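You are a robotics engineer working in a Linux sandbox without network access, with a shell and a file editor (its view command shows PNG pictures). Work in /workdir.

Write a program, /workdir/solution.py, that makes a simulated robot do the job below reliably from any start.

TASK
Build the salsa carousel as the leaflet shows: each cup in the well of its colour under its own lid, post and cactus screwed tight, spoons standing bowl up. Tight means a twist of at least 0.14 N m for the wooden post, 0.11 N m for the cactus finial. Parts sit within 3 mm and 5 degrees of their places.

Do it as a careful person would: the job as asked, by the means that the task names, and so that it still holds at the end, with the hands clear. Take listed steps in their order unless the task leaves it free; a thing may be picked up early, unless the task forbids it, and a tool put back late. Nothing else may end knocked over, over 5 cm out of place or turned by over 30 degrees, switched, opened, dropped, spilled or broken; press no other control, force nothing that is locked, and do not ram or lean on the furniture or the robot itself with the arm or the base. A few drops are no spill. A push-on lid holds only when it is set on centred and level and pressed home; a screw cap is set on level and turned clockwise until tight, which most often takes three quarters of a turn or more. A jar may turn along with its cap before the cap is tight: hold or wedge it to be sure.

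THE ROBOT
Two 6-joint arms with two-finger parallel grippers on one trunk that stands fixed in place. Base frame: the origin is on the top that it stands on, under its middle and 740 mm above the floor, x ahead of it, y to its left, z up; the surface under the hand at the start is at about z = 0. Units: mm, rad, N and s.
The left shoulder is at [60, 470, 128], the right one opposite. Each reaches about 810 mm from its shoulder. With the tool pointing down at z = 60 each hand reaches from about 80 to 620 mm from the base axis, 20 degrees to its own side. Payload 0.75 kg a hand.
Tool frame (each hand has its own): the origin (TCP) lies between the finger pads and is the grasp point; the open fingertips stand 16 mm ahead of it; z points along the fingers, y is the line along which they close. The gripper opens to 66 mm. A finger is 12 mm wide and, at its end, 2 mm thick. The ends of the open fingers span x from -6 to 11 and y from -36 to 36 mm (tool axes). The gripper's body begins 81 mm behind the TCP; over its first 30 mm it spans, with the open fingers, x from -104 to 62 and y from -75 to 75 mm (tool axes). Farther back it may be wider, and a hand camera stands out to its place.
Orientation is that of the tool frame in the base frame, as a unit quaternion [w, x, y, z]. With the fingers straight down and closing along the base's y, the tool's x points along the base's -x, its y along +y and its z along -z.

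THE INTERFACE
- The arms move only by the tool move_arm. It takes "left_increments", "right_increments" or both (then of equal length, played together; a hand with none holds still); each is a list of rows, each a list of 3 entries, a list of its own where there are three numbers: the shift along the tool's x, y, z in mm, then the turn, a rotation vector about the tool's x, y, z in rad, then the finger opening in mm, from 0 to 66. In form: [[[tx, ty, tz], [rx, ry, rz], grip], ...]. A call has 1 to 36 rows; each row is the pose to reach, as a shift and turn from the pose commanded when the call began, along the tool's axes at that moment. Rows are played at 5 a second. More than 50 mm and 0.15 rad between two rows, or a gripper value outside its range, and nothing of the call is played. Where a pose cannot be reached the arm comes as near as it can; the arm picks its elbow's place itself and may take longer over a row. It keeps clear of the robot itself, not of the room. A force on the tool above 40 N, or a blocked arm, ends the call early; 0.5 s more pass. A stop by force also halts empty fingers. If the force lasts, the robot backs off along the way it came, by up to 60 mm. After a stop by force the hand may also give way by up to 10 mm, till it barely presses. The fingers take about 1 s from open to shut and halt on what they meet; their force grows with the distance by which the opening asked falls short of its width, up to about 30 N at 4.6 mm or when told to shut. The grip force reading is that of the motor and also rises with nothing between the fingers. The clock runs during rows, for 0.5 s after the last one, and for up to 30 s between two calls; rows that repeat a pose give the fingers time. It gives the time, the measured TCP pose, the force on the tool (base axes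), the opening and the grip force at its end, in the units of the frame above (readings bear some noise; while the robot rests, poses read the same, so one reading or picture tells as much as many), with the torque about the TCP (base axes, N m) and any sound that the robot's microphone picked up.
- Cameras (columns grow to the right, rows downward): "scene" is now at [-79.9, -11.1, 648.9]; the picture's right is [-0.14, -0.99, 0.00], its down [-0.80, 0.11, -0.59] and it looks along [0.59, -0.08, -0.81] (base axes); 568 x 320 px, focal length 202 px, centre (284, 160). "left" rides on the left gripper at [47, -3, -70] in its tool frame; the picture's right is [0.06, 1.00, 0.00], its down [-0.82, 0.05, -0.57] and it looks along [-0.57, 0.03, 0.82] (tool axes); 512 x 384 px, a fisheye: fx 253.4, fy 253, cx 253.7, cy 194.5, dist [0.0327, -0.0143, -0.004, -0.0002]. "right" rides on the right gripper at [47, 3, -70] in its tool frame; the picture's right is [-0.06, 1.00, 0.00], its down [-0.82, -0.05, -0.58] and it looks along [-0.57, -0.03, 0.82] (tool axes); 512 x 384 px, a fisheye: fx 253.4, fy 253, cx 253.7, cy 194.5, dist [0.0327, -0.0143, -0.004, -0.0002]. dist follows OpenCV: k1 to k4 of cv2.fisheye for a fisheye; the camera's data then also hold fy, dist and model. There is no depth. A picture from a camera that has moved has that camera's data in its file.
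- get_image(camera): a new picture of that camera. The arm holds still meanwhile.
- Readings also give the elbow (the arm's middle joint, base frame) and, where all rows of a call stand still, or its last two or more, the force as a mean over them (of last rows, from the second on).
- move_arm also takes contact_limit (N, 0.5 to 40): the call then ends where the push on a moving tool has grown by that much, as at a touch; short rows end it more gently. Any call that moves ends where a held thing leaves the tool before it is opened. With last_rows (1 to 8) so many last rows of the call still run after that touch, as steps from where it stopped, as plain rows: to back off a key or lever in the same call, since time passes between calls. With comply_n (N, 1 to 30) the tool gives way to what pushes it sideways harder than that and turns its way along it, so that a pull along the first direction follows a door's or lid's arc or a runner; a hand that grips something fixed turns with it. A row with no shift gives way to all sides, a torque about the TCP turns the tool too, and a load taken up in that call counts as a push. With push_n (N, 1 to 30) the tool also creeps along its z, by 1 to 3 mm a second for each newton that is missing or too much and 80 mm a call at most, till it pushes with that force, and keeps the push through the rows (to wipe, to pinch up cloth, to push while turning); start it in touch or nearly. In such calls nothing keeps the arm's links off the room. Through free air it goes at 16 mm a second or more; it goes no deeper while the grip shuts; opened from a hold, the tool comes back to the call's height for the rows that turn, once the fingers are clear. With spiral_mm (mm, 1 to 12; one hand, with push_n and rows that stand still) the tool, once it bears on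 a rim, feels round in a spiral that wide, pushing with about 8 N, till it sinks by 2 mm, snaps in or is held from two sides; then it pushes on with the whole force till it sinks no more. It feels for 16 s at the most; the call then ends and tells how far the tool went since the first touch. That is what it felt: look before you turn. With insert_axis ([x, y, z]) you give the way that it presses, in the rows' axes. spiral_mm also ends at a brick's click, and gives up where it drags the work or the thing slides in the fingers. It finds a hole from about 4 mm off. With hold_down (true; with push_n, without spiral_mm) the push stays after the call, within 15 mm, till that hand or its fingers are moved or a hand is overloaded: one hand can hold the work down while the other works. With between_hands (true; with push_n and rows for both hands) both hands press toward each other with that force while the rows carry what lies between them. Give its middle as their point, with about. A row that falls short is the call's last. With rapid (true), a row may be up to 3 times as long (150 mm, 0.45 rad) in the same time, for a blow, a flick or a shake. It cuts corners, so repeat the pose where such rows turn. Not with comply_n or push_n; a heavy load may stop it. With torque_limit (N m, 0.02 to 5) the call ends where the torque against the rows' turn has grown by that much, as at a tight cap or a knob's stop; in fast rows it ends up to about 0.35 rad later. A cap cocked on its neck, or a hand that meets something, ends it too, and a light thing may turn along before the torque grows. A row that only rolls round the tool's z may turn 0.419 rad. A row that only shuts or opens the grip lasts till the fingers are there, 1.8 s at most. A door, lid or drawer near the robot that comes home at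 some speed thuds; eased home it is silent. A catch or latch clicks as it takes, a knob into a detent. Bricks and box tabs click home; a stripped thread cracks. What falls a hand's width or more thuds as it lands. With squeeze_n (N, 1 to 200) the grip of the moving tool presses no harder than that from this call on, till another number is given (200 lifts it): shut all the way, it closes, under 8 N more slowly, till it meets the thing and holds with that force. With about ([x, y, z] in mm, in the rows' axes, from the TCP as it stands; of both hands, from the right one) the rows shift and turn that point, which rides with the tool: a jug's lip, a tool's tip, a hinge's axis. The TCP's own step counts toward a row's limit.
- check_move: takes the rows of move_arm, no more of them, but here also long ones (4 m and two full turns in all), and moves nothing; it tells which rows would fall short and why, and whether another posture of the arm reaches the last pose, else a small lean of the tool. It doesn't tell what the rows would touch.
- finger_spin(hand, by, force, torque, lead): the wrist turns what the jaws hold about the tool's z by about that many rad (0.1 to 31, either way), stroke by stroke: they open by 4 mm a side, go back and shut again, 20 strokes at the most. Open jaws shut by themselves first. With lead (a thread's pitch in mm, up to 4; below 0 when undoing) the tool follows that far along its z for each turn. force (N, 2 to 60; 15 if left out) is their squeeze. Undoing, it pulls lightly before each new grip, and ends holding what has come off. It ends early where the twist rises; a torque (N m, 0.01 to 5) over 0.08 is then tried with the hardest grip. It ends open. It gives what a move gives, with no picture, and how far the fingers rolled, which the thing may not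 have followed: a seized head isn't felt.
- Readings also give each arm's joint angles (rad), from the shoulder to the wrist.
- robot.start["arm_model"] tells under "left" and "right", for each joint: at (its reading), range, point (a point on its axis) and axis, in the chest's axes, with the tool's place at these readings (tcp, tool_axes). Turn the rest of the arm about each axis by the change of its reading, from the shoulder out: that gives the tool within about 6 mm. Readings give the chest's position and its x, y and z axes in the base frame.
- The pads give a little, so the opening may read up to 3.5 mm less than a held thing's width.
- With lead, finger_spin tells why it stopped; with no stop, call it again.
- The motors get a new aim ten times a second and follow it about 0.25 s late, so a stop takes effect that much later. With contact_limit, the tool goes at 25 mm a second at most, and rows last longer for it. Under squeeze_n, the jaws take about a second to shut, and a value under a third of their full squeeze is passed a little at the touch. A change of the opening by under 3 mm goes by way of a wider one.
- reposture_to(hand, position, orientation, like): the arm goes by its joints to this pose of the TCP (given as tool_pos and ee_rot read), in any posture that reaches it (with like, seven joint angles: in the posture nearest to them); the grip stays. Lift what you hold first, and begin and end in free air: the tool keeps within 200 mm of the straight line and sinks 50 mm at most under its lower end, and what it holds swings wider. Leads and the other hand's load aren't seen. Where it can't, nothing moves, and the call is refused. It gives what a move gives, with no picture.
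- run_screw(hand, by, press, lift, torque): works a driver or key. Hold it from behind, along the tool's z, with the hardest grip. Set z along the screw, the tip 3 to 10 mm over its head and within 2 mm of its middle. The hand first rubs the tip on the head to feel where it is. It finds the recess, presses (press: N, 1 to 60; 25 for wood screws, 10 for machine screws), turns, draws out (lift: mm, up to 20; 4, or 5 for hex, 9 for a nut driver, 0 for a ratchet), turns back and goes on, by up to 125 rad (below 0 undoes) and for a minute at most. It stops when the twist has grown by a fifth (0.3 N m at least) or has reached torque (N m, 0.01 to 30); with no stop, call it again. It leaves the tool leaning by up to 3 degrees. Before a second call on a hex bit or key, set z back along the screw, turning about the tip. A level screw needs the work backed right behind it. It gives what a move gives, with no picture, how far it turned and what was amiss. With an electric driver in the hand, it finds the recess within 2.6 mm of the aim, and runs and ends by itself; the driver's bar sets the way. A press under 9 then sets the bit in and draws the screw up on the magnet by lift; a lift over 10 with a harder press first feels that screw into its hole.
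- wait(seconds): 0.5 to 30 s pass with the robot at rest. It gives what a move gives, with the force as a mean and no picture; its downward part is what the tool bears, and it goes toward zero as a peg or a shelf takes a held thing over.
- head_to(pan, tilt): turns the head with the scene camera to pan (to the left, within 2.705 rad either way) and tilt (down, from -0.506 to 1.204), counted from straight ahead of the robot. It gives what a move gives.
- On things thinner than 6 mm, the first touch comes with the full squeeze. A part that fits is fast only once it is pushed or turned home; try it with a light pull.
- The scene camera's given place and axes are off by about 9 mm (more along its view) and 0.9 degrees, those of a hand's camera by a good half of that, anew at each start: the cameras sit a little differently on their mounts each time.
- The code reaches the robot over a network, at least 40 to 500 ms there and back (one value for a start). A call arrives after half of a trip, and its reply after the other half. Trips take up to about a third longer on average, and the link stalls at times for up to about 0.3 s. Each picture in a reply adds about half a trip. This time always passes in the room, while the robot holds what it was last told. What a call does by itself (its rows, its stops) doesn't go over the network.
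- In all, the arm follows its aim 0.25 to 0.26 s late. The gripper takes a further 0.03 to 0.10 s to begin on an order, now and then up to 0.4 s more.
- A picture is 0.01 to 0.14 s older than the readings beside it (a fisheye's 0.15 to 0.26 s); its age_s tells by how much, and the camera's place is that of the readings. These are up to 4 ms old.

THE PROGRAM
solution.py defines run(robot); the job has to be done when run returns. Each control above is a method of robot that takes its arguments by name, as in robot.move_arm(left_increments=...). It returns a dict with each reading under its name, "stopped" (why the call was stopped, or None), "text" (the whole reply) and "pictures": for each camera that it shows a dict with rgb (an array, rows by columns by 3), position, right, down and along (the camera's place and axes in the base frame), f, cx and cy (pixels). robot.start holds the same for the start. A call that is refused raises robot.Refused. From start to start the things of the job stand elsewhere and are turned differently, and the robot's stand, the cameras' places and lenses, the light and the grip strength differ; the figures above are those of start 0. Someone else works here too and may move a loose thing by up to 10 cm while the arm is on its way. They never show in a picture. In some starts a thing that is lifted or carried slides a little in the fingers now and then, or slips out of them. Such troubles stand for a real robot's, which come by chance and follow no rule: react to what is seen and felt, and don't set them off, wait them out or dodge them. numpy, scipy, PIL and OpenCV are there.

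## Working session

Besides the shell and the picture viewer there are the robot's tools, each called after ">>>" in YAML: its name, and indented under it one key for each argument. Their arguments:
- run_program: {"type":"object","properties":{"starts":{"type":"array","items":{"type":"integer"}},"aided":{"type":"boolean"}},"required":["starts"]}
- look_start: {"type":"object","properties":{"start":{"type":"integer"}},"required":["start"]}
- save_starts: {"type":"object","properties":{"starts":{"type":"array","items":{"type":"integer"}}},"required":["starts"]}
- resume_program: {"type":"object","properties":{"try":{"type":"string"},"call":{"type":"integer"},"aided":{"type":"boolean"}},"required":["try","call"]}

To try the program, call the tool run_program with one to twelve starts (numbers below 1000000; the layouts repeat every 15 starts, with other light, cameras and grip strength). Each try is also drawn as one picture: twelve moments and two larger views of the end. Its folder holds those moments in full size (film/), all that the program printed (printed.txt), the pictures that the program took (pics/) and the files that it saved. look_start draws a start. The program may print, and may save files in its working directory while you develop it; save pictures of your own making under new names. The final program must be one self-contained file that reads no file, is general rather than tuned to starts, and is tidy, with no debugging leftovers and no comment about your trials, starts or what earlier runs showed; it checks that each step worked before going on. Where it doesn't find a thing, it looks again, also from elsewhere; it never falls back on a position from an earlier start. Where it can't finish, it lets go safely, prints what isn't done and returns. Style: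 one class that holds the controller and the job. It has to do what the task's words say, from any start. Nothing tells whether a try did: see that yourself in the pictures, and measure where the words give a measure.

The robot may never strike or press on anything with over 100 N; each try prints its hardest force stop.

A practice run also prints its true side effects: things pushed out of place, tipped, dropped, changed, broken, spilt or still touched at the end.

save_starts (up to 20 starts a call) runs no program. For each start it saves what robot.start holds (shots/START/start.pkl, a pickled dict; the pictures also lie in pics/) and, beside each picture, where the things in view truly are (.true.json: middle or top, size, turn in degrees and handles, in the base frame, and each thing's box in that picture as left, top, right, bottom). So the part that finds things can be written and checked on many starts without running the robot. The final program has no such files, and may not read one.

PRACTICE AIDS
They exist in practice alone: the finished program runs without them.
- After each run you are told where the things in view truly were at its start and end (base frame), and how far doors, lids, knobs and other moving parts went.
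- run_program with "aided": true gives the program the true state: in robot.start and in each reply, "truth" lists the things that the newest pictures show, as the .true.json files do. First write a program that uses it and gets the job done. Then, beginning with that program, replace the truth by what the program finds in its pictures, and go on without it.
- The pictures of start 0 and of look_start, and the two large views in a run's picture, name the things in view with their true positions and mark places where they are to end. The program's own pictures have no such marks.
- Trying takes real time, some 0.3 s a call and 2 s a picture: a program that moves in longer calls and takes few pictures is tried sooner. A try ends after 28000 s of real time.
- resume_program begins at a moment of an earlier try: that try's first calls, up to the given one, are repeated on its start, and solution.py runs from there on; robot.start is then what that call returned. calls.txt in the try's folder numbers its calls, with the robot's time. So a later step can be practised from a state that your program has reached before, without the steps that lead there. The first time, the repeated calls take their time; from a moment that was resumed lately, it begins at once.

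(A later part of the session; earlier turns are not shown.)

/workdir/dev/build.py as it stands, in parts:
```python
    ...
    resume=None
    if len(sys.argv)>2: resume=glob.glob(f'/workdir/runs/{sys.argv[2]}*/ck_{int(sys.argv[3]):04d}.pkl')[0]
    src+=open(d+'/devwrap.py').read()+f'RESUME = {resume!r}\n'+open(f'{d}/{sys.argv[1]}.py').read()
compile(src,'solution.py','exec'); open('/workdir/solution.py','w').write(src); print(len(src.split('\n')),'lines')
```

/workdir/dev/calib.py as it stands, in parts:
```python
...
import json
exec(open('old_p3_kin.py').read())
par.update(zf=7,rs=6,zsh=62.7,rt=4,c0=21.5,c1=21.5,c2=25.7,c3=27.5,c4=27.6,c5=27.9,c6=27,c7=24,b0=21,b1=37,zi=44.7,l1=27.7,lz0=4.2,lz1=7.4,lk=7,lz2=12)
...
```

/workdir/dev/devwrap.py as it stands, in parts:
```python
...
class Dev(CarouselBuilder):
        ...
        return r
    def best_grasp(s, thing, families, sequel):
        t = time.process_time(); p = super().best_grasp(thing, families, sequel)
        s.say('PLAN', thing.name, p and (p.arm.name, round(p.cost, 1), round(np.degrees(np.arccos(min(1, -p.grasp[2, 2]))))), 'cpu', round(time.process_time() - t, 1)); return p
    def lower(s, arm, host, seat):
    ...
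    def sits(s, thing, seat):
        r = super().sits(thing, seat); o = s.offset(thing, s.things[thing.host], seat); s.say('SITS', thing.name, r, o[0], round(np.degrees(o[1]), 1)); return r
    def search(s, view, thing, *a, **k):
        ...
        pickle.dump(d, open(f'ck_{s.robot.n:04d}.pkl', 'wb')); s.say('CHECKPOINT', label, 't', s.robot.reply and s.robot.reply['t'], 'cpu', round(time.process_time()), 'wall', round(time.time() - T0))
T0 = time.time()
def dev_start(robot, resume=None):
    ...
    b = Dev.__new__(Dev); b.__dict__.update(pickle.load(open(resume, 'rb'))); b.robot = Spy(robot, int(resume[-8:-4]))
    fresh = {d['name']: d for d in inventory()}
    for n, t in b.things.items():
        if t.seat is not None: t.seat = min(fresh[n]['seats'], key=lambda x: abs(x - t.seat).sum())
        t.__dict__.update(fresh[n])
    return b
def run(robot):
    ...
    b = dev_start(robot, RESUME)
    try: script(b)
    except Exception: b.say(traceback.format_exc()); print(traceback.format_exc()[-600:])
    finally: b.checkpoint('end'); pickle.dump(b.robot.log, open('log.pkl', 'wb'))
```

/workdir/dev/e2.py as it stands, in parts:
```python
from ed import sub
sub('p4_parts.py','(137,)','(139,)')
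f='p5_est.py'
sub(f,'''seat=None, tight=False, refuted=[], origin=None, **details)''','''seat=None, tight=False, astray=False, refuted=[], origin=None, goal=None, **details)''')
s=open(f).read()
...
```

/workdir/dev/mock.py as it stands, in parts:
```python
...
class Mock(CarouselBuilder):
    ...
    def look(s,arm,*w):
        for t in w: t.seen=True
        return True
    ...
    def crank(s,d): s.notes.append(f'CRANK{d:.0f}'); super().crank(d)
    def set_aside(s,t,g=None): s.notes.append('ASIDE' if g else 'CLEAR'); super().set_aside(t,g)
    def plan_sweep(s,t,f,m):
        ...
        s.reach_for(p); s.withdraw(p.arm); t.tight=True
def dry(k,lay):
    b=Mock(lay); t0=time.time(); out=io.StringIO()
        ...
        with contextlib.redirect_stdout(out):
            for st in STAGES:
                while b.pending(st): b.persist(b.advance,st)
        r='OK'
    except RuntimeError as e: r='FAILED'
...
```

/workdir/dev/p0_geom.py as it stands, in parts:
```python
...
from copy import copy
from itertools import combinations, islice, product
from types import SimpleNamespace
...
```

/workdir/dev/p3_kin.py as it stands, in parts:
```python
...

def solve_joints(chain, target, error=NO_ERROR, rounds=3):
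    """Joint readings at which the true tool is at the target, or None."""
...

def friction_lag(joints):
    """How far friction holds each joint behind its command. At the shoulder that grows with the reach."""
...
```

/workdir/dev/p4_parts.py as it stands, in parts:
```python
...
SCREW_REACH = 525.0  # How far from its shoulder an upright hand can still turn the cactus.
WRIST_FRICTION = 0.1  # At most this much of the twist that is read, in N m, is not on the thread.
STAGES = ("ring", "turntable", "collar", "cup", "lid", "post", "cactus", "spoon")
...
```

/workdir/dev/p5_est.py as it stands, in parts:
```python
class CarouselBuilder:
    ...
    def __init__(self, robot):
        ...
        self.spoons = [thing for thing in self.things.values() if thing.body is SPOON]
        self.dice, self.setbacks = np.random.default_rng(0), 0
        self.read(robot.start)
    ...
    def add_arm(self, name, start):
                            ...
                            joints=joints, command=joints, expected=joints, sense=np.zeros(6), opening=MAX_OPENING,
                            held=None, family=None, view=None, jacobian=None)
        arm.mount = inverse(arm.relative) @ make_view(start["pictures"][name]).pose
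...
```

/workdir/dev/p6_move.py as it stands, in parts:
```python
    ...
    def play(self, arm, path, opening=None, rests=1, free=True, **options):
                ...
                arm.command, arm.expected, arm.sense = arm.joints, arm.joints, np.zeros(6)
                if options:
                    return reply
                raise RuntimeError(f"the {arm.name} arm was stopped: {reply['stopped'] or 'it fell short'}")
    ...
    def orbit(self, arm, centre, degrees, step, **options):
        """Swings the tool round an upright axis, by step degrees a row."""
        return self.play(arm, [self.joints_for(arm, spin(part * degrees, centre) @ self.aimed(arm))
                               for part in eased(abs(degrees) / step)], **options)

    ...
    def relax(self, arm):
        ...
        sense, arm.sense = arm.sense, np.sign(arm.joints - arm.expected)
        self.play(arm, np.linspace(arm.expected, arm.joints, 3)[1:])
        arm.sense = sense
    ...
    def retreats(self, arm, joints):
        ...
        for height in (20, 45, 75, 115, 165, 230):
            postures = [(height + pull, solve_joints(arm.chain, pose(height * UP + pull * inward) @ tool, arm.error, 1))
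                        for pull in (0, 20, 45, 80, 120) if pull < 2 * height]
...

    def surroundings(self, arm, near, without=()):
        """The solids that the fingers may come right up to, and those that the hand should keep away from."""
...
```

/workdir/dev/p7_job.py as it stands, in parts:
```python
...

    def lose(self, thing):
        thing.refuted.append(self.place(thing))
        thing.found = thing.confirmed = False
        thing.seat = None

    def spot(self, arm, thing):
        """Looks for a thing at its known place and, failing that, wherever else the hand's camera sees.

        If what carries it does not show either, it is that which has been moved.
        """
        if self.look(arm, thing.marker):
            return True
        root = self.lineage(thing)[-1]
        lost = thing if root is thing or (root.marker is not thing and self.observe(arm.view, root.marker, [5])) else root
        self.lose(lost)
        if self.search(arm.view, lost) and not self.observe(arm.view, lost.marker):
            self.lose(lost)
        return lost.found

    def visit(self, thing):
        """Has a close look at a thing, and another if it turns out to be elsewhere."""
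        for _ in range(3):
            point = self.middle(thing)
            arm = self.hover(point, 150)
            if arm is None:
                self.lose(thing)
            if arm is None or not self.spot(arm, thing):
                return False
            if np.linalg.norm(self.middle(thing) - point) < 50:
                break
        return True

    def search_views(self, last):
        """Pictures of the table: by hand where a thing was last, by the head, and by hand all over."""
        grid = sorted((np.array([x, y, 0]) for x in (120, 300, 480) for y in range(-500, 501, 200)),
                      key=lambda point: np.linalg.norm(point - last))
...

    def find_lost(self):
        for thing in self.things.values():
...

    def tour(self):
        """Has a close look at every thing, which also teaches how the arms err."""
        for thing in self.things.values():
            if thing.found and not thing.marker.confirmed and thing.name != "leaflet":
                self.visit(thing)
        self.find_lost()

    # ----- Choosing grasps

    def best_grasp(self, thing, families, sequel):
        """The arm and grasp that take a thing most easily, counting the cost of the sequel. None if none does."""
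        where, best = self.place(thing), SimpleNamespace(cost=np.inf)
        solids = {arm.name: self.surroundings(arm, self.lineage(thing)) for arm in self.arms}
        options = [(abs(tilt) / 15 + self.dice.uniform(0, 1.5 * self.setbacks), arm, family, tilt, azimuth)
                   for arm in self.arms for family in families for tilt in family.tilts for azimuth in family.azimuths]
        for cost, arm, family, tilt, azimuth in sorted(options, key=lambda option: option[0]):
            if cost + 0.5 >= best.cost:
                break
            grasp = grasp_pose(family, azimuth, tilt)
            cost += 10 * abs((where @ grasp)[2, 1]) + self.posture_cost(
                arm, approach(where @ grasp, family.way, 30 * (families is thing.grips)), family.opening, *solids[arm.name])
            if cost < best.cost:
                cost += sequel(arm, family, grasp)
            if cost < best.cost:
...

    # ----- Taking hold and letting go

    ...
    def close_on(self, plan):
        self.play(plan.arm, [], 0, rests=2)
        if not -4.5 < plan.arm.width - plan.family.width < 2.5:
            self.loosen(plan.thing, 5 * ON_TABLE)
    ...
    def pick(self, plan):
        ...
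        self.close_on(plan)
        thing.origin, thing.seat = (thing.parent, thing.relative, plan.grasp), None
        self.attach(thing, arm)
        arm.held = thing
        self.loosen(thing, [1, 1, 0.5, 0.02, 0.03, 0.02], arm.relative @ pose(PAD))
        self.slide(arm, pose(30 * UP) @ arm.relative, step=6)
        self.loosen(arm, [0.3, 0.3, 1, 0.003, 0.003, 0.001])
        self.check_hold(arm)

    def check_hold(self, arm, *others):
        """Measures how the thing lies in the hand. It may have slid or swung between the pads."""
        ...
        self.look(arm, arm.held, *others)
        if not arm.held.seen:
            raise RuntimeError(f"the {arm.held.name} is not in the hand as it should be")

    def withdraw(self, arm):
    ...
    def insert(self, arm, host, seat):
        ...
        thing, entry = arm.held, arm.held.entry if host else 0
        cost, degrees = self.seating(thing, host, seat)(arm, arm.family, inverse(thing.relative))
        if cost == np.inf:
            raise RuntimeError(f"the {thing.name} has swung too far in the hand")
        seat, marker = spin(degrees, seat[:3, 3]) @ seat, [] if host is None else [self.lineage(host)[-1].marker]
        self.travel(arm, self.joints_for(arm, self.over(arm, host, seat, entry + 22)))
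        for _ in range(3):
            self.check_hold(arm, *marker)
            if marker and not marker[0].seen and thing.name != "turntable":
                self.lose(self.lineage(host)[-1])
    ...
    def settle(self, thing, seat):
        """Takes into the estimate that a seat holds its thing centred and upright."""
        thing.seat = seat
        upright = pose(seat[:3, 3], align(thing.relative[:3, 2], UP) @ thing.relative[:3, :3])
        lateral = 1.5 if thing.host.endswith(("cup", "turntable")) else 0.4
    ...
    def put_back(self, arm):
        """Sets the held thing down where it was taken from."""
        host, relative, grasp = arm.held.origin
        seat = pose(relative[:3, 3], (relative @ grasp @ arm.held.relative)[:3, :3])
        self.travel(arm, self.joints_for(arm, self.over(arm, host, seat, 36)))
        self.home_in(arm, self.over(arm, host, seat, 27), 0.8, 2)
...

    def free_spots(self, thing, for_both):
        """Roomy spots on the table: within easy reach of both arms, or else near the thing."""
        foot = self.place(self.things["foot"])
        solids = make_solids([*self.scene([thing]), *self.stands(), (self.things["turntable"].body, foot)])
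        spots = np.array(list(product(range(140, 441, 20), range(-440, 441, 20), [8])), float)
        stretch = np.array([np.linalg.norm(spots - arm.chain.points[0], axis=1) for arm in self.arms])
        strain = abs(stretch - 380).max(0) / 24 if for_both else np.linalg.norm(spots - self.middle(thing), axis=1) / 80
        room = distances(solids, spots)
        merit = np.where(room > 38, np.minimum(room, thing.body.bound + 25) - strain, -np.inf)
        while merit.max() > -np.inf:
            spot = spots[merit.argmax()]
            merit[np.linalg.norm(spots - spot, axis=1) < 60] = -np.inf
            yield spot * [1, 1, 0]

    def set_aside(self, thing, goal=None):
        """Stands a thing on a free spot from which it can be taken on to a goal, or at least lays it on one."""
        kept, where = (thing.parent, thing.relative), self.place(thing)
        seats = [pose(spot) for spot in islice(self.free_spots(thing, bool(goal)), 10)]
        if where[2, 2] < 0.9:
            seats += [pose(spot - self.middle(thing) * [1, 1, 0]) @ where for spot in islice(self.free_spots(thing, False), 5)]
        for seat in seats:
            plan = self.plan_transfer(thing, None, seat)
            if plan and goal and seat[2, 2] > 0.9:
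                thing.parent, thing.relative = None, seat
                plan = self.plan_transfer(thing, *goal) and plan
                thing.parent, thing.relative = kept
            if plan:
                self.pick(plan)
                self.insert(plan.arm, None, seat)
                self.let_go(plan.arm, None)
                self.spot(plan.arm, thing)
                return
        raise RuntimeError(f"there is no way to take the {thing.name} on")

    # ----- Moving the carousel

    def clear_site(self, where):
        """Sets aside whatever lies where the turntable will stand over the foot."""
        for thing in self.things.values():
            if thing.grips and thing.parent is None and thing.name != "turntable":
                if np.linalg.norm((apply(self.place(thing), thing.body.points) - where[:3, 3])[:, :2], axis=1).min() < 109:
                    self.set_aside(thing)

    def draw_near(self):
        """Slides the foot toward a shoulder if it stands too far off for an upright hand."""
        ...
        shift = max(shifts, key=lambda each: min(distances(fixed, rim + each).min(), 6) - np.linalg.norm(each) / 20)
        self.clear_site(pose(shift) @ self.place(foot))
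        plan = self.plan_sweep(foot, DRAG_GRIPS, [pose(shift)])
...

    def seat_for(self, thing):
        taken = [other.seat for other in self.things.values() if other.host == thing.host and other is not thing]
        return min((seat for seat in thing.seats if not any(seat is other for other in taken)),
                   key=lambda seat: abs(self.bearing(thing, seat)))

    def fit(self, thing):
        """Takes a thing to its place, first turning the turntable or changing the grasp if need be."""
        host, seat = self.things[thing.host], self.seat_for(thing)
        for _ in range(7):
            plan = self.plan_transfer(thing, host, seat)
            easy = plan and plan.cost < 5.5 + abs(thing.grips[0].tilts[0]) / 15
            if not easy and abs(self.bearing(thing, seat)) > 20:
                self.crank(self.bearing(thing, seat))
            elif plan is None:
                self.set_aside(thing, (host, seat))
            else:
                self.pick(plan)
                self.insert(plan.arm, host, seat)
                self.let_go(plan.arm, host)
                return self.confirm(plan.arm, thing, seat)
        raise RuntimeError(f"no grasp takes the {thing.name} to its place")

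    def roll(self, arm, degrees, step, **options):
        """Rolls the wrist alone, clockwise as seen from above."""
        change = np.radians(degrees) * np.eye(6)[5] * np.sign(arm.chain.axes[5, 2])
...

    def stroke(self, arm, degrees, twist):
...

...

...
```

```bash
cd /workdir/dev; cat > e3.py <<'E'
from ed import sub
def swap(f,start,end,new):
    s=open(f).read(); a=s.index(start); b=s.index(end,a) if end else len(s); open(f,'w').write(s[:a]+new+s[b:])
swap('p3_kin.py','def solve_joints(','def friction_lag(','''def solve_joints(chain, target, error, slack=2):
    """Joint readings at which the true tool is at the target, or None. Plans, with no slack, are rough and cautious."""
    aim, joints = target, ideal_joints(chain, target)
    for _ in range(1 + slack):
        if joints is None:
            return None
        aim = aim @ inverse(forward(chain, joints, error)[0]) @ target
        joints = ideal_joints(chain, aim)
    if joints is None or joints[2] < 0.37 - 0.05 * slack or joints[4] < 0.3 - 0.1 * slack:
        return None
    return joints if (abs(joints - chain.limits.mean(1)) < np.ptp(chain.limits, axis=1) / 2 - 0.07 + 0.02 * slack).all() else None


''')
f='p4_parts.py'
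sub(f,'''WRIST_FRICTION = 0.1  # At most this much of the twist that is read, in N m, is not on the thread.''','''WRIST_FRICTION = 0.06  # At most this much of the twist that is read, in N m, is not on the thread.''')
sub(f,'''self.dice, self.setbacks = np.random.default_rng(0), 0''','''self.dice, self.setbacks, self.unchecked = np.random.default_rng(0), 0, False''')
f='p6_move.py'
sub(f,'''                if options:
                    return reply''','''                if options or not path:
                    return reply''')
sub(f,'''self.play(arm, np.linspace(arm.expected, arm.joints, 3)[1:])''','''self.play(arm, [(arm.expected + arm.joints) / 2, arm.joints])''')
sub(f,'''        """Swings the tool round an upright axis, by step degrees a row."""
        return self.play(arm, [self.joints_for(arm, spin(part * degrees, centre) @ self.aimed(arm))
                               for part in eased(abs(degrees) / step)], **options)''','''        """Swings the tool round an upright axis, by step degrees a row, as far as it reaches."""
        postures = [solve_joints(arm.chain, spin(part * degrees, centre) @ self.aimed(arm), arm.error, 1)
                    for part in eased(abs(degrees) / step)]
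        return self.play(arm, list(takewhile(lambda joints: joints is not None, postures)), **options)''')
sub('p0_geom.py','islice, product','islice, product, takewhile')
sub(f,'''pose(height * UP + pull * inward) @ tool, arm.error, 1))''','''pose(height * UP + pull * inward) @ tool, arm.error, 0))''')
swap(f,'    def surroundings(',None,'''    def touching(self, thing, where):
        points = apply(where, thing.body.points)
        return [other for other in self.things.values() if other.found and other is not thing
                and distances(make_solids([(other.body, self.place(other))]), points).min() < 2]

    def surroundings(self, near, without=()):
        """The solids that the fingers may come right up to, and those that the hand should keep away from."""
        return (make_solids([(TABLE, np.eye(4)), *[(thing.body, self.place(thing)) for thing in near]]),
                make_solids([*self.scene([*near, *without]), *self.fixtures()]))

    def posture_cost(self, arm, tools, opening, close, apart, slack=0):
        """How awkward the worst of these tool poses is; infinite unless all of them are in reach and clear."""
        postures = []
        for tool in tools:
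            postures.append(solve_joints(arm.chain, tool, arm.error, slack))
            if postures[-1] is None or abs(postures[-1][5]) > 2.9 + slack or abs(postures[-1][5] - postures[-2:][0][5]) > 2:
                return np.inf
        cost, balls = 0.0, hand_balls(opening)
        for joints in postures:
            room = self.clearance(arm, joints, balls, apart) + slack
            if room < 2.5 or self.clearance(arm, joints, balls, close) + slack < 0.3:
                return np.inf
            strain = max(0.65 - joints[2], joints[2] - 2.35, 0)
            cost = max(cost, 12 / room + 8 * strain + 0.3 * abs(joints[5]) + 0.5 * abs(joints[3]))
        return cost

    def hover(self, point, distance, aslant=False):
        """Aims a hand at a point from about this far, or further. Gives the arm, or None."""
        best, solids = (np.inf, None, None), self.surroundings([])
        for arm, tilt, further in product(self.arms, (0, 20, -20, 40, -40, 55)[aslant:], (0, 50, 110)):
            cost = np.linalg.norm(arm.chain.points[0] - point) / 200 + abs(tilt) / 20 + further / 50
            for azimuth in ROUND[::2] if cost < best[0] else ():
                tool = pose(point) @ grasp_pose(grip(0, 0, (), pad=(distance + further) * UP), azimuth, tilt)
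                total = cost + self.posture_cost(arm, [tool], MAX_OPENING, *solids) + self.dice.uniform(0, 3 * aslant)
                if total < best[0] and tool[2, 3] > 100:
                    best = total, arm, tool
        _, arm, tool = best
        if arm:
            self.park(but=arm)
            self.travel(arm, self.joints_for(arm, tool), MAX_OPENING)
        return arm
''')
f='p7_job.py'
swap(f,'    def lose(','    def search_views(','''    def lose(self, thing):
        if not thing.marker.confirmed:
            thing.refuted.append(self.place(thing))
        thing.found = thing.marker.confirmed = False
        thing.seat, thing.astray = None, True

    def spot(self, arm, thing):
        """Looks for a thing at its known place and, if it is gone, wherever else the hand's camera sees.

        If what carries it does not show either, it is that which has been moved.
        """
        if self.look(arm, thing.marker) or thing.marker.seen is None:
            return bool(thing.marker.seen)
        root = self.lineage(thing)[-1]
        lost = root if thing in (root, root.marker) or self.observe(arm.view, root.marker, [5]) is False else thing
        self.lose(lost)
        if self.search(arm.view, lost) and not self.observe(arm.view, lost.marker):
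            self.lose(lost)
        return lost.found

    def visit(self, thing):
        """Has a close look at a thing, and more if it is hidden or turns out to be elsewhere."""
        for attempt in range(4):
            point = self.middle(thing)
            arm = self.hover(point, 150, attempt > 0)
            if arm is None:
                break
            if self.spot(arm, thing) and np.linalg.norm(self.middle(thing) - point) < 20 + 30 * (not thing.astray):
                return True
            if not all(link.found for link in self.lineage(thing)):
                return False
        self.lose(thing)
        return False

''')
swap(f,'    def find_lost(','    # ----- Choosing grasps','''    def tour(self):
        """Has a close look at every thing that is not known for sure, which also teaches how the arms err."""
        for thing in self.things.values():
            if thing.found and not thing.marker.confirmed and thing.name != "leaflet" and (thing.astray or not thing.parent):
                self.visit(thing)
        for thing in self.things.values():
            if not thing.found and not any(self.search(view, thing, 0.35) and self.visit(thing)
                                           for view in self.search_views(self.middle(thing))):
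                thing.refuted.clear()
                raise RuntimeError(f"the {thing.name} cannot be found")

    def inspect(self):
        """Makes sure that the loose things on the turntable still sit in their places."""
        loose = [thing for thing in self.things.values() if thing.seat is not None and thing.host not in ("foot", "post")]
        left = [thing for thing in loose if not any(other.parent is thing for other in loose)]
        while left:
            thing = left.pop()
            if self.visit(thing) and not self.sits(thing, thing.seat):
                thing.seat = None
            left = [other for other in left if not (other.seen and self.sits(other, other.seat))]
        self.unchecked = False

''')
swap(f,'    def best_grasp(','    # ----- Taking hold','''    def best_grasp(self, thing, families, sequel, lift=30):
        """The arm and grasp that take a thing most easily, counting the cost of the sequel. None if none does."""
        where, best, options = self.place(thing), SimpleNamespace(cost=np.inf), []
        solids = self.surroundings(self.lineage(thing) + self.touching(thing, where))
        for family in families:
            for tilt, azimuth in product(family.tilts, family.azimuths):
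                grasp = grasp_pose(family, azimuth, tilt)
                slant = lean_of(where @ grasp @ pose(rotation=DOWN))
                cost = max(slant, min(abs(tilt), 60)) / 15 + 10 * abs((where @ grasp)[2, 1])
                options += [(cost + self.dice.uniform(0, 1.5 * self.setbacks), arm, family, grasp)
                            for arm in self.arms if slant < 100]
        for cost, arm, family, grasp in sorted(options, key=lambda option: option[0]):
            if cost + 0.5 >= best.cost:
                break
            cost += self.posture_cost(arm, approach(where @ grasp, family.way, lift), family.opening, *solids)
            if cost < best.cost:
                cost += sequel(arm, family, grasp)
            if cost < best.cost:
                best = SimpleNamespace(cost=cost, arm=arm, family=family, grasp=grasp, thing=thing)
        return best if best.cost < np.inf else None

    def seating(self, thing, host, seat, slack=0):
        """A function that tells, for a grasp, the cost and the best spin of the thing in this seat."""
        goals = {degrees: self.place(host) @ spin(degrees, apply(seat, thing.body.middle * UP)) @ seat
                 for degrees in (thing.spins if host else ROUND)}
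        solids = self.surroundings(self.lineage(host) + self.touching(thing, goals[0]), [thing])
        entry, known = thing.entry if host else 0, {}

        def judge(arm, family, grasp):
            costs = []
            for degrees, goal in goals.items():
                tool = goal @ grasp
                key = arm.name, family.width, *(tool.round(2) + 0).flat
                if key not in known:
                    known[key] = self.posture_cost(arm, approach(tool, family.way, entry + 22), family.width + 10,
                                                   *solids, slack)
                costs.append((known[key], degrees))
            return min(costs)

        return judge

    def plan_transfer(self, thing, host, seat, families=()):
        judge = self.seating(thing, host, seat)
        return self.best_grasp(thing, families or thing.grips, lambda *grasp: judge(*grasp)[0])

    def plan_sweep(self, thing, families, motions):
        """Plans a grasp with which the thing, and all on it, can be taken through these motions."""
        moving = [other for other in self.things.values() if thing in self.lineage(other)]
        solids = self.surroundings([], moving + self.lineage(thing))

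        def sequel(arm, family, grasp):
            tools = [motion @ self.place(thing) @ grasp for motion in (np.eye(4), *motions)]
            return self.posture_cost(arm, tools[:-1] + approach(tools[-1], family.way), family.opening, *solids)

        return self.best_grasp(thing, families, sequel, 0)

''')
sub(f,'if not -4.5 < plan.arm.width','if not -7 < plan.arm.width')
sub(f,'''        thing.origin, thing.seat = (thing.parent, thing.relative, plan.grasp), None
        self.attach(thing, arm)
        arm.held = thing
''','''        thing.origin, thing.goal, thing.seat = (thing.parent, thing.relative), None, None
        thing.astray, thing.refuted = False, []
        self.attach(thing, arm)
        arm.held, arm.grasp = thing, plan.grasp
''')
sub(f,'''        self.check_hold(arm)

    def check_hold(self, arm, *others):''','''        if not self.check_hold(arm):
            raise RuntimeError(f"the {thing.name} is not in the hand as it should be")

    def check_hold(self, arm, *others):''')
sub(f,'''        if not arm.held.seen:
            raise RuntimeError(f"the {arm.held.name} is not in the hand as it should be")
''','''        if not self.holds(arm):
            raise RuntimeError(f"the {arm.held.name} has slipped out of the fingers")
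        return arm.held.seen

    def holds(self, arm):
        return arm.width > arm.family.width - 8
''')
sub(f,'''self.seating(thing, host, seat)(arm, arm.family''','''self.seating(thing, host, seat, 2)(arm, arm.family''')
sub(f,'''        seat, marker = spin(degrees, seat[:3, 3]) @ seat, [] if host is None else [self.lineage(host)[-1].marker]
''','''        seat = spin(degrees, apply(seat, thing.body.middle * UP)) @ seat
        thing.goal, marker = (host, seat), [] if host is None else [self.lineage(host)[-1].marker]
''')
sub(f,'''if marker and not marker[0].seen and thing.name != "turntable":''','''if marker and marker[0].seen is False and thing.name != "turntable":''')
sub(f,'''        thing.seat = seat
        upright =''','''        self.attach(thing, self.things[thing.host])
        thing.seat, thing.astray = seat, False
        upright =''')
sub(f,'''        host, relative, grasp = arm.held.origin
        seat = pose(relative[:3, 3], (relative @ grasp @ arm.held.relative)[:3, :3])
''','''        host, relative = arm.held.origin
        seat = pose(relative[:3, 3], (relative @ arm.grasp @ arm.held.relative)[:3, :3])
''')
sub('p4_parts.py','held=None, family=None, view=None','held=None, family=None, grasp=None, view=None')
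swap(f,'    def free_spots(','    # ----- Moving the carousel','''    def free_spots(self, thing, for_both):
        """Roomy spots on the table: within easy reach of both arms, or else a short way from the thing."""
        foot = self.place(self.things["foot"])
        solids = make_solids([*self.scene([thing]), *self.stands(), (self.things["turntable"].body, foot)])
        spots = np.array(list(product(range(140, 441, 20), range(-440, 441, 20), [8])), float)
        stretch = np.array([np.linalg.norm(spots - arm.chain.points[0], axis=1) for arm in self.arms])
        way = np.linalg.norm(spots - self.middle(thing), axis=1)
        strain = abs(stretch - 380).max(0) / 24 if for_both else abs(way - 220) / 40
        room = distances(solids, spots)
        merit = np.where(room > 38, np.minimum(room, thing.body.bound + 30) - strain, -np.inf)
        while merit.max() > -np.inf:
            spot = spots[merit.argmax()]
            merit[np.linalg.norm(spots - spot, axis=1) < 60] = -np.inf
            yield spot * [1, 1, 0]

    def grips_for_table(self, thing):
        return thing.righting_grips if thing.righting_grips and lean_of(self.place(thing)) > 60 else thing.grips

    def set_aside(self, thing, goal=None):
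        """Puts a thing on a free spot, as upright as can be; if upright, then so that it can be taken on to a goal."""
        kept, where, families = (thing.parent, thing.relative), self.place(thing), self.grips_for_table(thing)
        if self.best_grasp(thing, families, lambda *_: 0) is None:
            return False
        now, twirl = lean_of(where), np.arctan2(*where[2, :2]) * (np.hypot(*where[2, :2]) > 0.2)
        leans = [lean for lean in thing.leans if lean < max(now, thing.leans[0]) + 10]
        leans += [now] * int(now > leans[-1] + 10)
        for lean, spot in product(leans, islice(self.free_spots(thing, bool(goal)), 8)):
            seat = pose(spot) @ grounded(thing.body, turn([np.radians(lean), 0, 0]) @ turn_z(twirl))
            plan = self.plan_transfer(thing, None, seat, families) if now - lean < 125 else None
            if plan and goal and lean == 0:
                thing.parent, thing.relative = None, seat
                plan = self.plan_transfer(thing, *goal) and plan
                thing.parent, thing.relative = kept
            if plan:
                self.pick(plan)
                self.insert(plan.arm, None, seat)
                self.let_go(plan.arm, None)
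                if 0 < lean < 60:
                    self.put(thing, None, pose(spot), [15, 15, 0.1, 0.001, 0.001, 0.01])
                self.spot(plan.arm, thing)
                return True
        return False

    def make_room(self, thing):
        """Sets aside the loose neighbour that most hinders the hand from taking a thing."""
        neighbours = []
        for other in self.things.values():
            gap = np.linalg.norm(self.middle(other) - self.middle(thing))
            if other.grips and other.parent is None and other is not thing and gap < 170:
                other.found = False
                plan = self.best_grasp(thing, self.grips_for_table(thing), lambda *_: 0)
                other.found = True
                neighbours.append((gap / 50 + (plan.cost if plan else 50), other.name))
        return any(self.set_aside(self.things[name]) for _, name in sorted(neighbours))

''')
sub(f,'''                if np.linalg.norm((apply(self.place(thing), thing.body.points) - where[:3, 3])[:, :2], axis=1).min() < 109:
                    self.set_aside(thing)
''','''                gap = np.linalg.norm((apply(self.place(thing), thing.body.points) - where[:3, 3])[:, :2], axis=1).min()
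                if gap < 109 and not self.set_aside(thing):
                    raise RuntimeError(f"the {thing.name} cannot be taken out of the way")
''')
swap(f,'    def draw_near(','        self.clear_site(pose(shift)','''    def choose_site(self):
        """Slides the foot if it stands too far off for an upright hand, or leaves no room for the turntable."""
        foot = self.things["foot"]
        fixed = make_solids([*self.scene([thing for thing in self.things.values() if thing.grips or thing is foot]),
                             *self.stands()])
        rim = apply(self.place(foot), self.things["turntable"].body.points)

        def flaw(shift):
            reach = min(np.linalg.norm((self.place(foot)[:3, 3] + shift - arm.chain.points[0])[:2]) for arm in self.arms)
            return max(reach - SCREW_REACH, 1 - distances(fixed, rim + shift).min())

        if flaw(0) < 0:
            return
        shift = min(np.array(list(product(range(-120, 121, 8), range(-120, 121, 8), [0])), float),
                    key=lambda each: max(flaw(each), -10) + np.linalg.norm(each) / 20)
''')
swap(f,'    def seat_for(','    def roll(','''    def seat_for(self, thing):
        taken = [other.seat for other in self.things.values() if other.host == thing.host and other is not thing]
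        return min((seat for seat in thing.seats if not any(seat is other for other in taken)),
                   key=lambda seat: (not self.sits(thing, seat), abs(self.bearing(thing, seat))))

    def fit(self, thing):
        """Takes a thing to its place, first turning the turntable, changing the grasp or making room if need be."""
        host, seat = self.things[thing.host], self.seat_for(thing)
        for _ in range(8):
            self.tour()
            if self.sits(thing, seat) and self.visit(thing) and self.sits(thing, seat):
                return self.settle(thing, seat)
            plan = self.plan_transfer(thing, host, seat) if lean_of(self.place(thing)) < 120 else None
            easy = plan and plan.cost < 5.5 + abs(thing.grips[0].tilts[0]) / 15
            aboard = any(other.seat is not None for other in self.touching(thing, self.place(thing)))
            if not thing.found:
                continue
            if not easy and not aboard and abs(self.bearing(thing, seat)) > 20:
                self.crank(self.bearing(thing, seat))
            elif plan:
                self.pick(plan)
                self.insert(plan.arm, host, seat)
                self.let_go(plan.arm, host)
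                return self.confirm(plan.arm, thing, seat)
            elif not (self.set_aside(thing, (host, seat)) or self.make_room(thing)):
                break
        raise RuntimeError(f"no grasp takes the {thing.name} to its place")

''')
swap(f,'''                readings = [0.0]''','    def square_up(','''                readings = [0.0, 0.0]
                while len(readings) < 18 and (len(readings) < 7 or np.mean(readings[-3:]) > twist):
                    readings.append(self.roll(arm, 1, 1, free=False)[torque][2])
                    if np.mean(readings[-3:]) > twist + 1.5 * WRIST_FRICTION:
                        return True
                return np.mean(readings[-8:]) > twist + WRIST_FRICTION
        return False

''')
swap(f,'    def recover(',None,'''    def note_fall(self, arm):
        """A thing that fell right over its old or its new place is looked for there first."""
        thing, arm.held, self.unchecked = arm.held, None, True
        self.attach(thing, None)
        self.lose(thing)
        for host, seat in filter(None, (thing.origin, thing.goal)):
            if np.hypot(*self.offset(thing, host, seat)[0][:2]) < 10:
                self.put(thing, host, seat, [4, 4, 2, 0.08, 0.08, 0.2])

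    def recover(self):
        """Puts back whatever is held and takes the hands out of the way."""
        for arm in self.arms:
            if arm.held:
                self.play(arm, [], rests=6)
                if self.holds(arm):
                    self.put_back(arm)
                else:
                    self.note_fall(arm)
            if arm.family:
                self.withdraw(arm)

    def persist(self, step):
        """Carries out a step, setting things right and trying again after each setback. Tells whether it worked."""
        for self.setbacks in range(9):
            try:
                self.recover()
                step()
                return True
            except (RuntimeError, ValueError, cv2.error, self.robot.Refused) as trouble:
                print(f"Setback: {trouble}.")
        return False

    def undone(self):
        return [thing for stage in STAGES for thing in self.things.values()
                if thing.name.endswith(stage) and (thing.seat is None or (thing.twist and not thing.tight))]

    def advance(self):
        """Does one of the things that are left to do, in the leaflet's order."""
        self.tour()
        if self.unchecked:
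            self.inspect()
            self.tour()
        if not self.undone():
            return
        stage = self.undone()[0].name.split()[-1]
        thing = min((each for each in self.undone() if each.name.endswith(stage)),
                    key=lambda each: (not each.astray, abs(self.bearing(each, self.seat_for(each)))))
        if stage in ("ring", "turntable"):
            self.choose_site()
        if stage == "turntable":
            self.clear_site(self.place(self.things["foot"]))
        if thing.seat is None:
            self.fit(thing)
        if thing.twist:
            self.tighten(thing)
        self.unchecked = not self.undone()

    def prepare(self):
        for arm in self.arms:
            self.calibrate_camera(arm)
            self.travel(arm, self.parking(arm), MAX_OPENING)
        self.survey()

    def build(self):
        going = self.persist(self.prepare)
        for _ in range(2 * len(self.things)):
            going = going and (self.undone() or self.unchecked) and self.persist(self.advance)
        if not self.persist(self.park):
            for arm in self.arms:
                self.play(arm, [], MAX_OPENING, rests=6)
        left = ", ".join(thing.name for thing in self.undone())
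        print(f"Not done: {left}." if left else "The carousel is built.")


def run(robot):
    CarouselBuilder(robot).build()
''')
E
python3 e3.py; python3 - <<'E'
from ed import sub
f='mock.py'
sub(f,"def set_aside(s,t,g=None): s.notes.append('ASIDE' if g else 'CLEAR'); super().set_aside(t,g)","def set_aside(s,t,g=None): s.notes.append('ASIDE' if g else 'CLEAR'); return super().set_aside(t,g)")
sub(f,"""            for st in STAGES:
                while b.pending(st): b.persist(b.advance,st)
""","""            while b.undone() or b.unchecked:
                if not b.persist(b.advance): raise RuntimeError
                if hook and hook(b): break
""")
sub(f,"def dry(k,lay):","def dry(k,lay,hook=None):")
sub(f,"        for t in w: t.seen=True","        for t in w: t.seen=t.confirmed=True")
E
(python3 mock.py 0 1 2 3 4 5 6 7 > /tmp/m1.txt 2>&1 &); python3 mock.py 13 8 9 10 11 12 14 > /tmp/m2.txt 2>&1 & sleep 240; cat /tmp/m1.txt /tmp/m2.txt | cut -c1-900
```

```text
0 Traceback (most recent call last):
  File "/workdir/dev/mock.py", line 45, in dry
    while b.undone() or b.unchecked:
          ^^^^^^^^
AttributeError: 'Mock' object has no attribute 'undone'
 0 s cpu 0 s;  []
1 Traceback (most recent call last):
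  File "/workdir/dev/mock.py", line 45, in dry
    while b.undone() or b.unchecked:
          ^^^^^^^^
AttributeError: 'Mock' object has no attribute 'undone'
 0 s cpu 0 s;  []
2 Traceback (most recent call last):
  File "/workdir/dev/mock.py", line 45, in dry
    while b.undone() or b.unchecked:
          ^^^^^^^^
AttributeError: 'Mock' object has no attribute 'undone'
 0 s cpu 0 s;  []
3 Traceback (most recent call last):
  File "/workdir/dev/mock.py", line 45, in dry
    while b.undone() or b.unchecked:
          ^^^^^^^^
AttributeError: 'Mock' object has no attribute 'undone'
 0 s cpu 0 s;  []
4 Traceback (most recent call last):
  File "/workdir/dev/mock.py", line 45, in dry
    while b.undone() or b.unchecked:
          ^^^^^^^^
AttributeError: 'Mock' object has no attribute 'undone'
 0 s cpu 0 s;  []
5 Traceback (most recent call last):
  File "/workdir/dev/mock.py", line 45, in dry
    while b.undone() or b.unchecked:
          ^^^^^^^^
AttributeError: 'Mock' object has no attribute 'undone'
 0 s cpu 0 s;  []
6 Traceback (most recent call last):
  File "/workdir/dev/mock.py", line 45, in dry
    while b.undone() or b.unchecked:
          ^^^^^^^^
AttributeError: 'Mock' object has no attribute 'undone'
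 0 s cpu 0 s;  []
7 Traceback (most recent call last):
  File "/workdir/dev/mock.py", line 45, in dry
    while b.undone() or b.unchecked:
          ^^^^^^^^
AttributeError: 'Mock' object has no attribute 'undone'
 0 s cpu 0 s;  []
13 Traceback (most recent call last):
  File "/workdir/dev/mock.py", line 45, in dry
    while b.undone() or b.unchecked:
          ^^^^^^^^
AttributeError: 'Mock' object has no attribute 'undone'
 0 s cpu 0 s;  []
8 Traceback (most recent call last):
  File "/workdir/dev/mock.py", line 45, in dry
    while b.undone() or b.unchecked:
          ^^^^^^^^
AttributeError: 'Mock' object has no attribute 'undone'
 0 s cpu 0 s;  []
9 Traceback (most recent call last):
  File "/workdir/dev/mock.py", line 45, in dry
    while b.undone() or b.unchecked:
          ^^^^^^^^
AttributeError: 'Mock' object has no attribute 'undone'
 0 s cpu 0 s;  []
10 Traceback (most recent call last):
  File "/workdir/dev/mock.py", line 45, in dry
    while b.undone() or b.unchecked:
          ^^^^^^^^
AttributeError: 'Mock' object has no attribute 'undone'
 0 s cpu 0 s;  []
11 Traceback (most recent call last):
  File "/workdir/dev/mock.py", line 45, in dry
    while b.undone() or b.unchecked:
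          ^^^^^^^^
AttributeError: 'Mock' object has no attribute 'undone'
 0 s cpu 0 s;  []
12 Traceback (most recent call last):
  File "/workdir/dev/mock.py", line 45, in dry
    while b.undone() or b.unchecked:
          ^^^^^^^^
AttributeError: 'Mock' object has no attribute 'undone'
 0 s cpu 0 s;  []
14 Traceback (most recent call last):
  File "/workdir/dev/mock.py", line 45, in dry
    while b.undone() or b.unchecked:
          ^^^^^^^^
AttributeError: 'Mock' object has no attribute 'undone'
 0 s cpu 0 s;  []Traceback (most recent call last):
  File "/workdir/dev/e3.py", line 20, in <module>
    sub(f,'''self.dice, self.setbacks = np.random.default_rng(0), 0''','''self.dice, self.setbacks, self.unchecked = np.random.default_rng(0), 0, False''')
    ~~~^^^^^^^^^^^^^^^^^^^^^^^^^^^^^^^^^^^^^^^^^^^^^^^^^^^^^^^^^^^^^^^^^^^^^^^^^^^^^^^^^^^^^^^^^^^^^^^^^^^^^^^^^^^^^^^^^^^^^^^^^^^^^^^^^^^^^^^^^^^^^^^^^^^^
  File "/workdir/dev/ed.py", line 2, in sub
    s=open(f).read(); assert s.count(a)>=1,(f,a); open(f,'w').write(s.replace(a,b) if n==0 else s.replace(a,b,n))
                             ^^^^^^^^^^^^^
AssertionError: ('p4_parts.py', 'self.dice, self.setbacks = np.random.default_rng(0), 0')
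```

```bash
cd /workdir/dev; python3 - <<'E'
s=open('e3.py').read()
s=s.replace("f='p4_parts.py'\nsub(f,'''WRIST_FRICTION = 0.1 ","f='p5_est.py'\n#sub(f,'''WRIST_FRICTION = 0.1 ").replace("sub('p4_parts.py','held=None","sub('p5_est.py','held=None")
open('e3.py','w').write(s)
E
python3 e3.py && { (python3 mock.py 0 1 2 3 4 5 6 7 > /tmp/m1.txt 2>&1 &); python3 mock.py 13 8 9 10 11 12 14 > /tmp/m2.txt 2>&1 & sleep 20; cat /tmp/m1.txt /tmp/m2.txt | cut -c1-900 | head -30; }
```

```text
(no output)
```

```bash
cd /workdir/dev; python3 - <<'E'
from ed import sub
f='devwrap.py'
s=open(f).read(); a=s.index('    def persist('); b=s.index('    def recover(')
s=s[:a]+'''    def persist(s, step):
        def logged():
            if s.setbacks >= 5: raise KeyError('dev: enough setbacks')
            try: return step()
            except (RuntimeError, ValueError, cv2.error, s.robot.Refused) as e: s.say('SETBACK', repr(e), ' < '.join(f.name for f in traceback.extract_tb(e.__traceback__)[::-1][:6])); raise
        r = super().persist(logged); s.checkpoint('left ' + str(len(s.undone())))
        if STOP(s): raise KeyError('dev: stop')
        return r
    def prepare(s):
        if RESUME is None: super().prepare()
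    def inspect(s): s.say('INSPECT'); return super().inspect()
    def make_room(s, t): s.say('MAKE ROOM', t.name); return super().make_room(t)
    def lose(s, t): s.say('LOSE', t.name); return super().lose(t)
'''+s[b:]
s=s.replace("def best_grasp(s, thing, families, sequel):","def best_grasp(s, thing, *a):").replace("super().best_grasp(thing, families, sequel)","super().best_grasp(thing, *a)")
s=s.replace("round(p.cost, 1)","round(float(p.cost), 1)")
s=s.replace("o = s.offset(thing, s.things[thing.host], seat); s.say('SITS', thing.name, r, o[0], round(np.degrees(o[1]), 1)); return r","o = s.offset(thing, s.things[thing.host], seat); abs(o[0]).max() < 20 and s.say('SITS', thing.name, r, o[0], round(np.degrees(o[1]), 1)); return r")
s=s.replace("    try: script(b)\n","    try: b.build()\n").replace("T0 = time.time()","T0 = time.time(); STOP = lambda b: False")
s=s.replace("    fresh = {d['name']: d for d in inventory()}\n","    fresh = {d['name']: d for d in inventory()}; b.__dict__.setdefault('unchecked', False)\n").replace("        t.__dict__.update(fresh[n])\n","        t.__dict__.update(fresh[n]); t.__dict__.setdefault('astray', False)\n")
s=s.replace("b.checkpoint('end'); pickle.dump(b.robot.log","pickle.dump(b.robot.log").replace("    except Exception: b.say(traceback.format_exc()); print(traceback.format_exc()[-600:])","    except Exception: b.say(traceback.format_exc()); print(traceback.format_exc()[-200:])")
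open(f,'w').write(s); open('s2.py','w').write('')
E
python3 build.py s2; sleep 420; cat /tmp/m1.txt /tmp/m2.txt | cut -c1-900 | head -30
```

```text
1952 lines
0 OK 107 s cpu 568 s; riing:l0/1.2 tuble:l12/1.9 colar:l0/0.8 blcup:r12/1.7 yecup:l0/1.4 grcup:r0/1.6 recup:l0/1.1 bllid:r0/0.9 grlid:r12/2.3 yelid:r12/3.0 relid:r24/2.5 poost:l0/1.1 (post l0/2.3) catus:l90/10.8 (cact l0/1.7) fioon:r36/4.7 seoon:r36/4.1 thoon:r36/6.0 CRANK143 (turn r36/6.9) fooon:r36/4.4 []
1 Traceback (most recent call last):
  File "/workdir/dev/mock.py", line 46, in dry
    if not b.persist(b.advance): raise RuntimeError
           ~~~~~~~~~^^^^^^^^^^^
  File "/workdir/dev/mock.py", line 36, in persist
    return super().persist(logged,*a)
           ~~~~~~~~~~~~~~~^^^^^^^^^^^
  File "/tmp/_all.py", line 1791, in persist
    step()
    ~~~~^^
  File "/workdir/dev/mock.py", line 34, in logged
    try: return step(*a)
                ~~~~^^^^
  File "/tmp/_all.py", line 1817, in advance
    self.fit(thing)
    ~~~~~~~~^^^^^^^
  File "/tmp/_all.py", line 1697, in fit
    self.crank(self.bearing(thing, seat))
    ~~~~~~~~~~^^^^^^^^^^^^^^^^^^^^^^^^^^^
  File "/workdir/dev/mock.py", line 28, in crank
    def crank(s,d): s.notes.append(f'CRANK{d:.0f}'); super().crank(d)
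                                                     ~~~~~~~~~~~~~^^^
  File "/tmp/_all.py", line 1669, in crank
    self.orbit(plan.arm, centre, stroke, 4, rests=3)
    ~~~~~~~~~~^^^^^^^^^^^^^^^^^^^^^^^^^^^^^^^^^^^^^^
  File "/tmp/_all.py", line 1154, in orbit
    return self.play(arm, list(takewhile(lambda joints: joints is not None, postures)), **options)
           ~~~~~~~~~^^^^^^^^^^^^^^^^^^^^^^^^^^^^^^^^^^^^^^^^^^^^^^^^^^^^^^^^^^^^^^^^^^^^^^^^^^^^^^
  File "/workdir/dev/mock.py", line 17, in play
```

```bash
cd /workdir/dev; tail -n +30 /tmp/m1.txt | cut -c1-700; cat /tmp/m2.txt | cut -c1-900; ps aux | grep mock | head -3; python3 -c "
from lib import *
print(pickle.load(open('/workdir/shots/1/start.pkl','rb'))['arm_model']['left']['range'])"
```

```text
  File "/workdir/dev/mock.py", line 17, in play
    assert abs(np.diff([arm.joints,*path],axis=0)).max()<.6,'jump'
           ^^^^^^^^^^^^^^^^^^^^^^^^^^^^^^^^^^^^^^^^^^^^^^^^
AssertionError: jump
 92 s cpu 529 s; riing:l0/0.9 tuble:l0/0.9 colar:l0/0.8 recup:r0/1.1 yecup:l0/1.0 grcup:r24/3.5 blcup:r36/4.9 relid:r12/2.3 yelid:r12/3.0 grlid:r24/3.3 bllid:l12/3.3 poost:l0/0.8 (post l0/2.3) catus:l12/3.6 (cact l0/1.7) fioon:r36/5.2 seoon:r36/4.6 thoon:r36/5.8 CRANK169 (turn l48/7.6) []
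2 OK 95 s cpu 545 s; riing:l0/1.1 tuble:l0/0.8 colar:l0/0.8 blcup:r0/0.9 grcup:r12/2.5 yecup:r12/3.0 recup:r24/4.1 bllid:l24/2.9 yelid:l12/1.8 relid:r24/3.3 grlid:r0/1.2 poost:l0/0.9 (post l0/2.3) catus:l0/0.9 (cact l0/1.7) fioon:r36/5.1 seoon:r36/4.9 thoon:r36/5.5 fooon:l36/5.0 []
3 OK 96 s cpu 525 s; riing:l0/0.8 tuble:l12/1.9 colar:l12/1.8 recup:r0/1.5 yecup:r0/1.8 grcup:r0/2.7 blcup:r12/1.7 relid:r0/0.9 bllid:l0/1.5 yelid:r0/1.9 grlid:r24/4.0 poost:l0/0.8 (post l0/2.4) catus:l0/1.1 (cact l0/1.7) fioon:r36/4.9 seoon:r36/4.9 thoon:r36/6.6 fooon:l36/4.7 []
13 OK 107 s cpu 606 s; riing:l0/5.7 tuble:l12/2.0 colar:l0/0.9 blcup:r24/4.3 recup:l0/0.8 grcup:r12/3.1 yecup:r24/4.3 bllid:l0/0.8 grlid:r12/2.5 yelid:r24/3.3 relid:r36/4.3 poost:l0/0.8 (post l0/2.3) catus:l48/5.8 (cact l0/1.7) fioon:r36/4.7 seoon:r36/5.6 CRANK-128 (turn l24/4.0) thoon:r36/4.7 fooon:l36/4.7 []
8 OK 101 s cpu 578 s; riing:l0/1.1 tuble:l0/0.9 colar:l0/3.0 blcup:r0/1.5 grcup:r0/1.2 yecup:r0/1.8 recup:r12/3.0 bllid:r0/1.0 grlid:r0/1.3 yelid:r0/2.1 relid:r12/1.6 poost:l12/1.7 (post r0/2.3) catus:l12/2.3 (cact r0/1.7) fioon:r36/4.8 seoon:r36/4.8 thoon:r36/5.1 CRANK153 (turn l36/5.9) fooon:r36/4.5 []
9 OK 107 s cpu 606 s; riing:l0/0.9 tuble:l0/2.5 colar:l0/0.9 recup:r0/2.1 yecup:r0/1.0 grcup:r0/1.5 blcup:r24/3.9 relid:r0/1.9 yelid:r0/1.1 grlid:r12/3.0 bllid:r12/2.1 poost:l12/1.8 (post r0/2.4) catus:l12/1.8 (cact r0/1.7) fioon:r36/5.0 seoon:r36/4.8 thoon:r36/5.0 CRANK168 (turn l36/5.3) fooon:r36/5.0 []
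10 OK 117 s cpu 610 s; riing:r12/2.0 tuble:l12/1.9 colar:l12/1.7 grcup:r0/1.1 recup:r0/1.8 blcup:r0/1.2 yecup:r0/1.0 grlid:r0/0.9 relid:r0/0.8 bllid:l0/1.3 yelid:r36/3.9 poost:l24/4.4 (post r0/2.4) catus:l24/3.0 (cact r0/1.7) fioon:r36/5.0 seoon:r36/4.6 thoon:r36/5.5 CRANK168 (turn l36/5.3) fooon:r36/4.8 []
agent     5613  0.0  0.0   4320  2616 ?        S    23:43   0:00 grep mock
[[-3.05433, 3.05433], [-1.81514, 1.22173], [0.0, 0.0], [0.03491, 3.10669], [-3.05433, 3.05433], [-1.8326, 2.19911], [-3.05433, 3.05433]]
```

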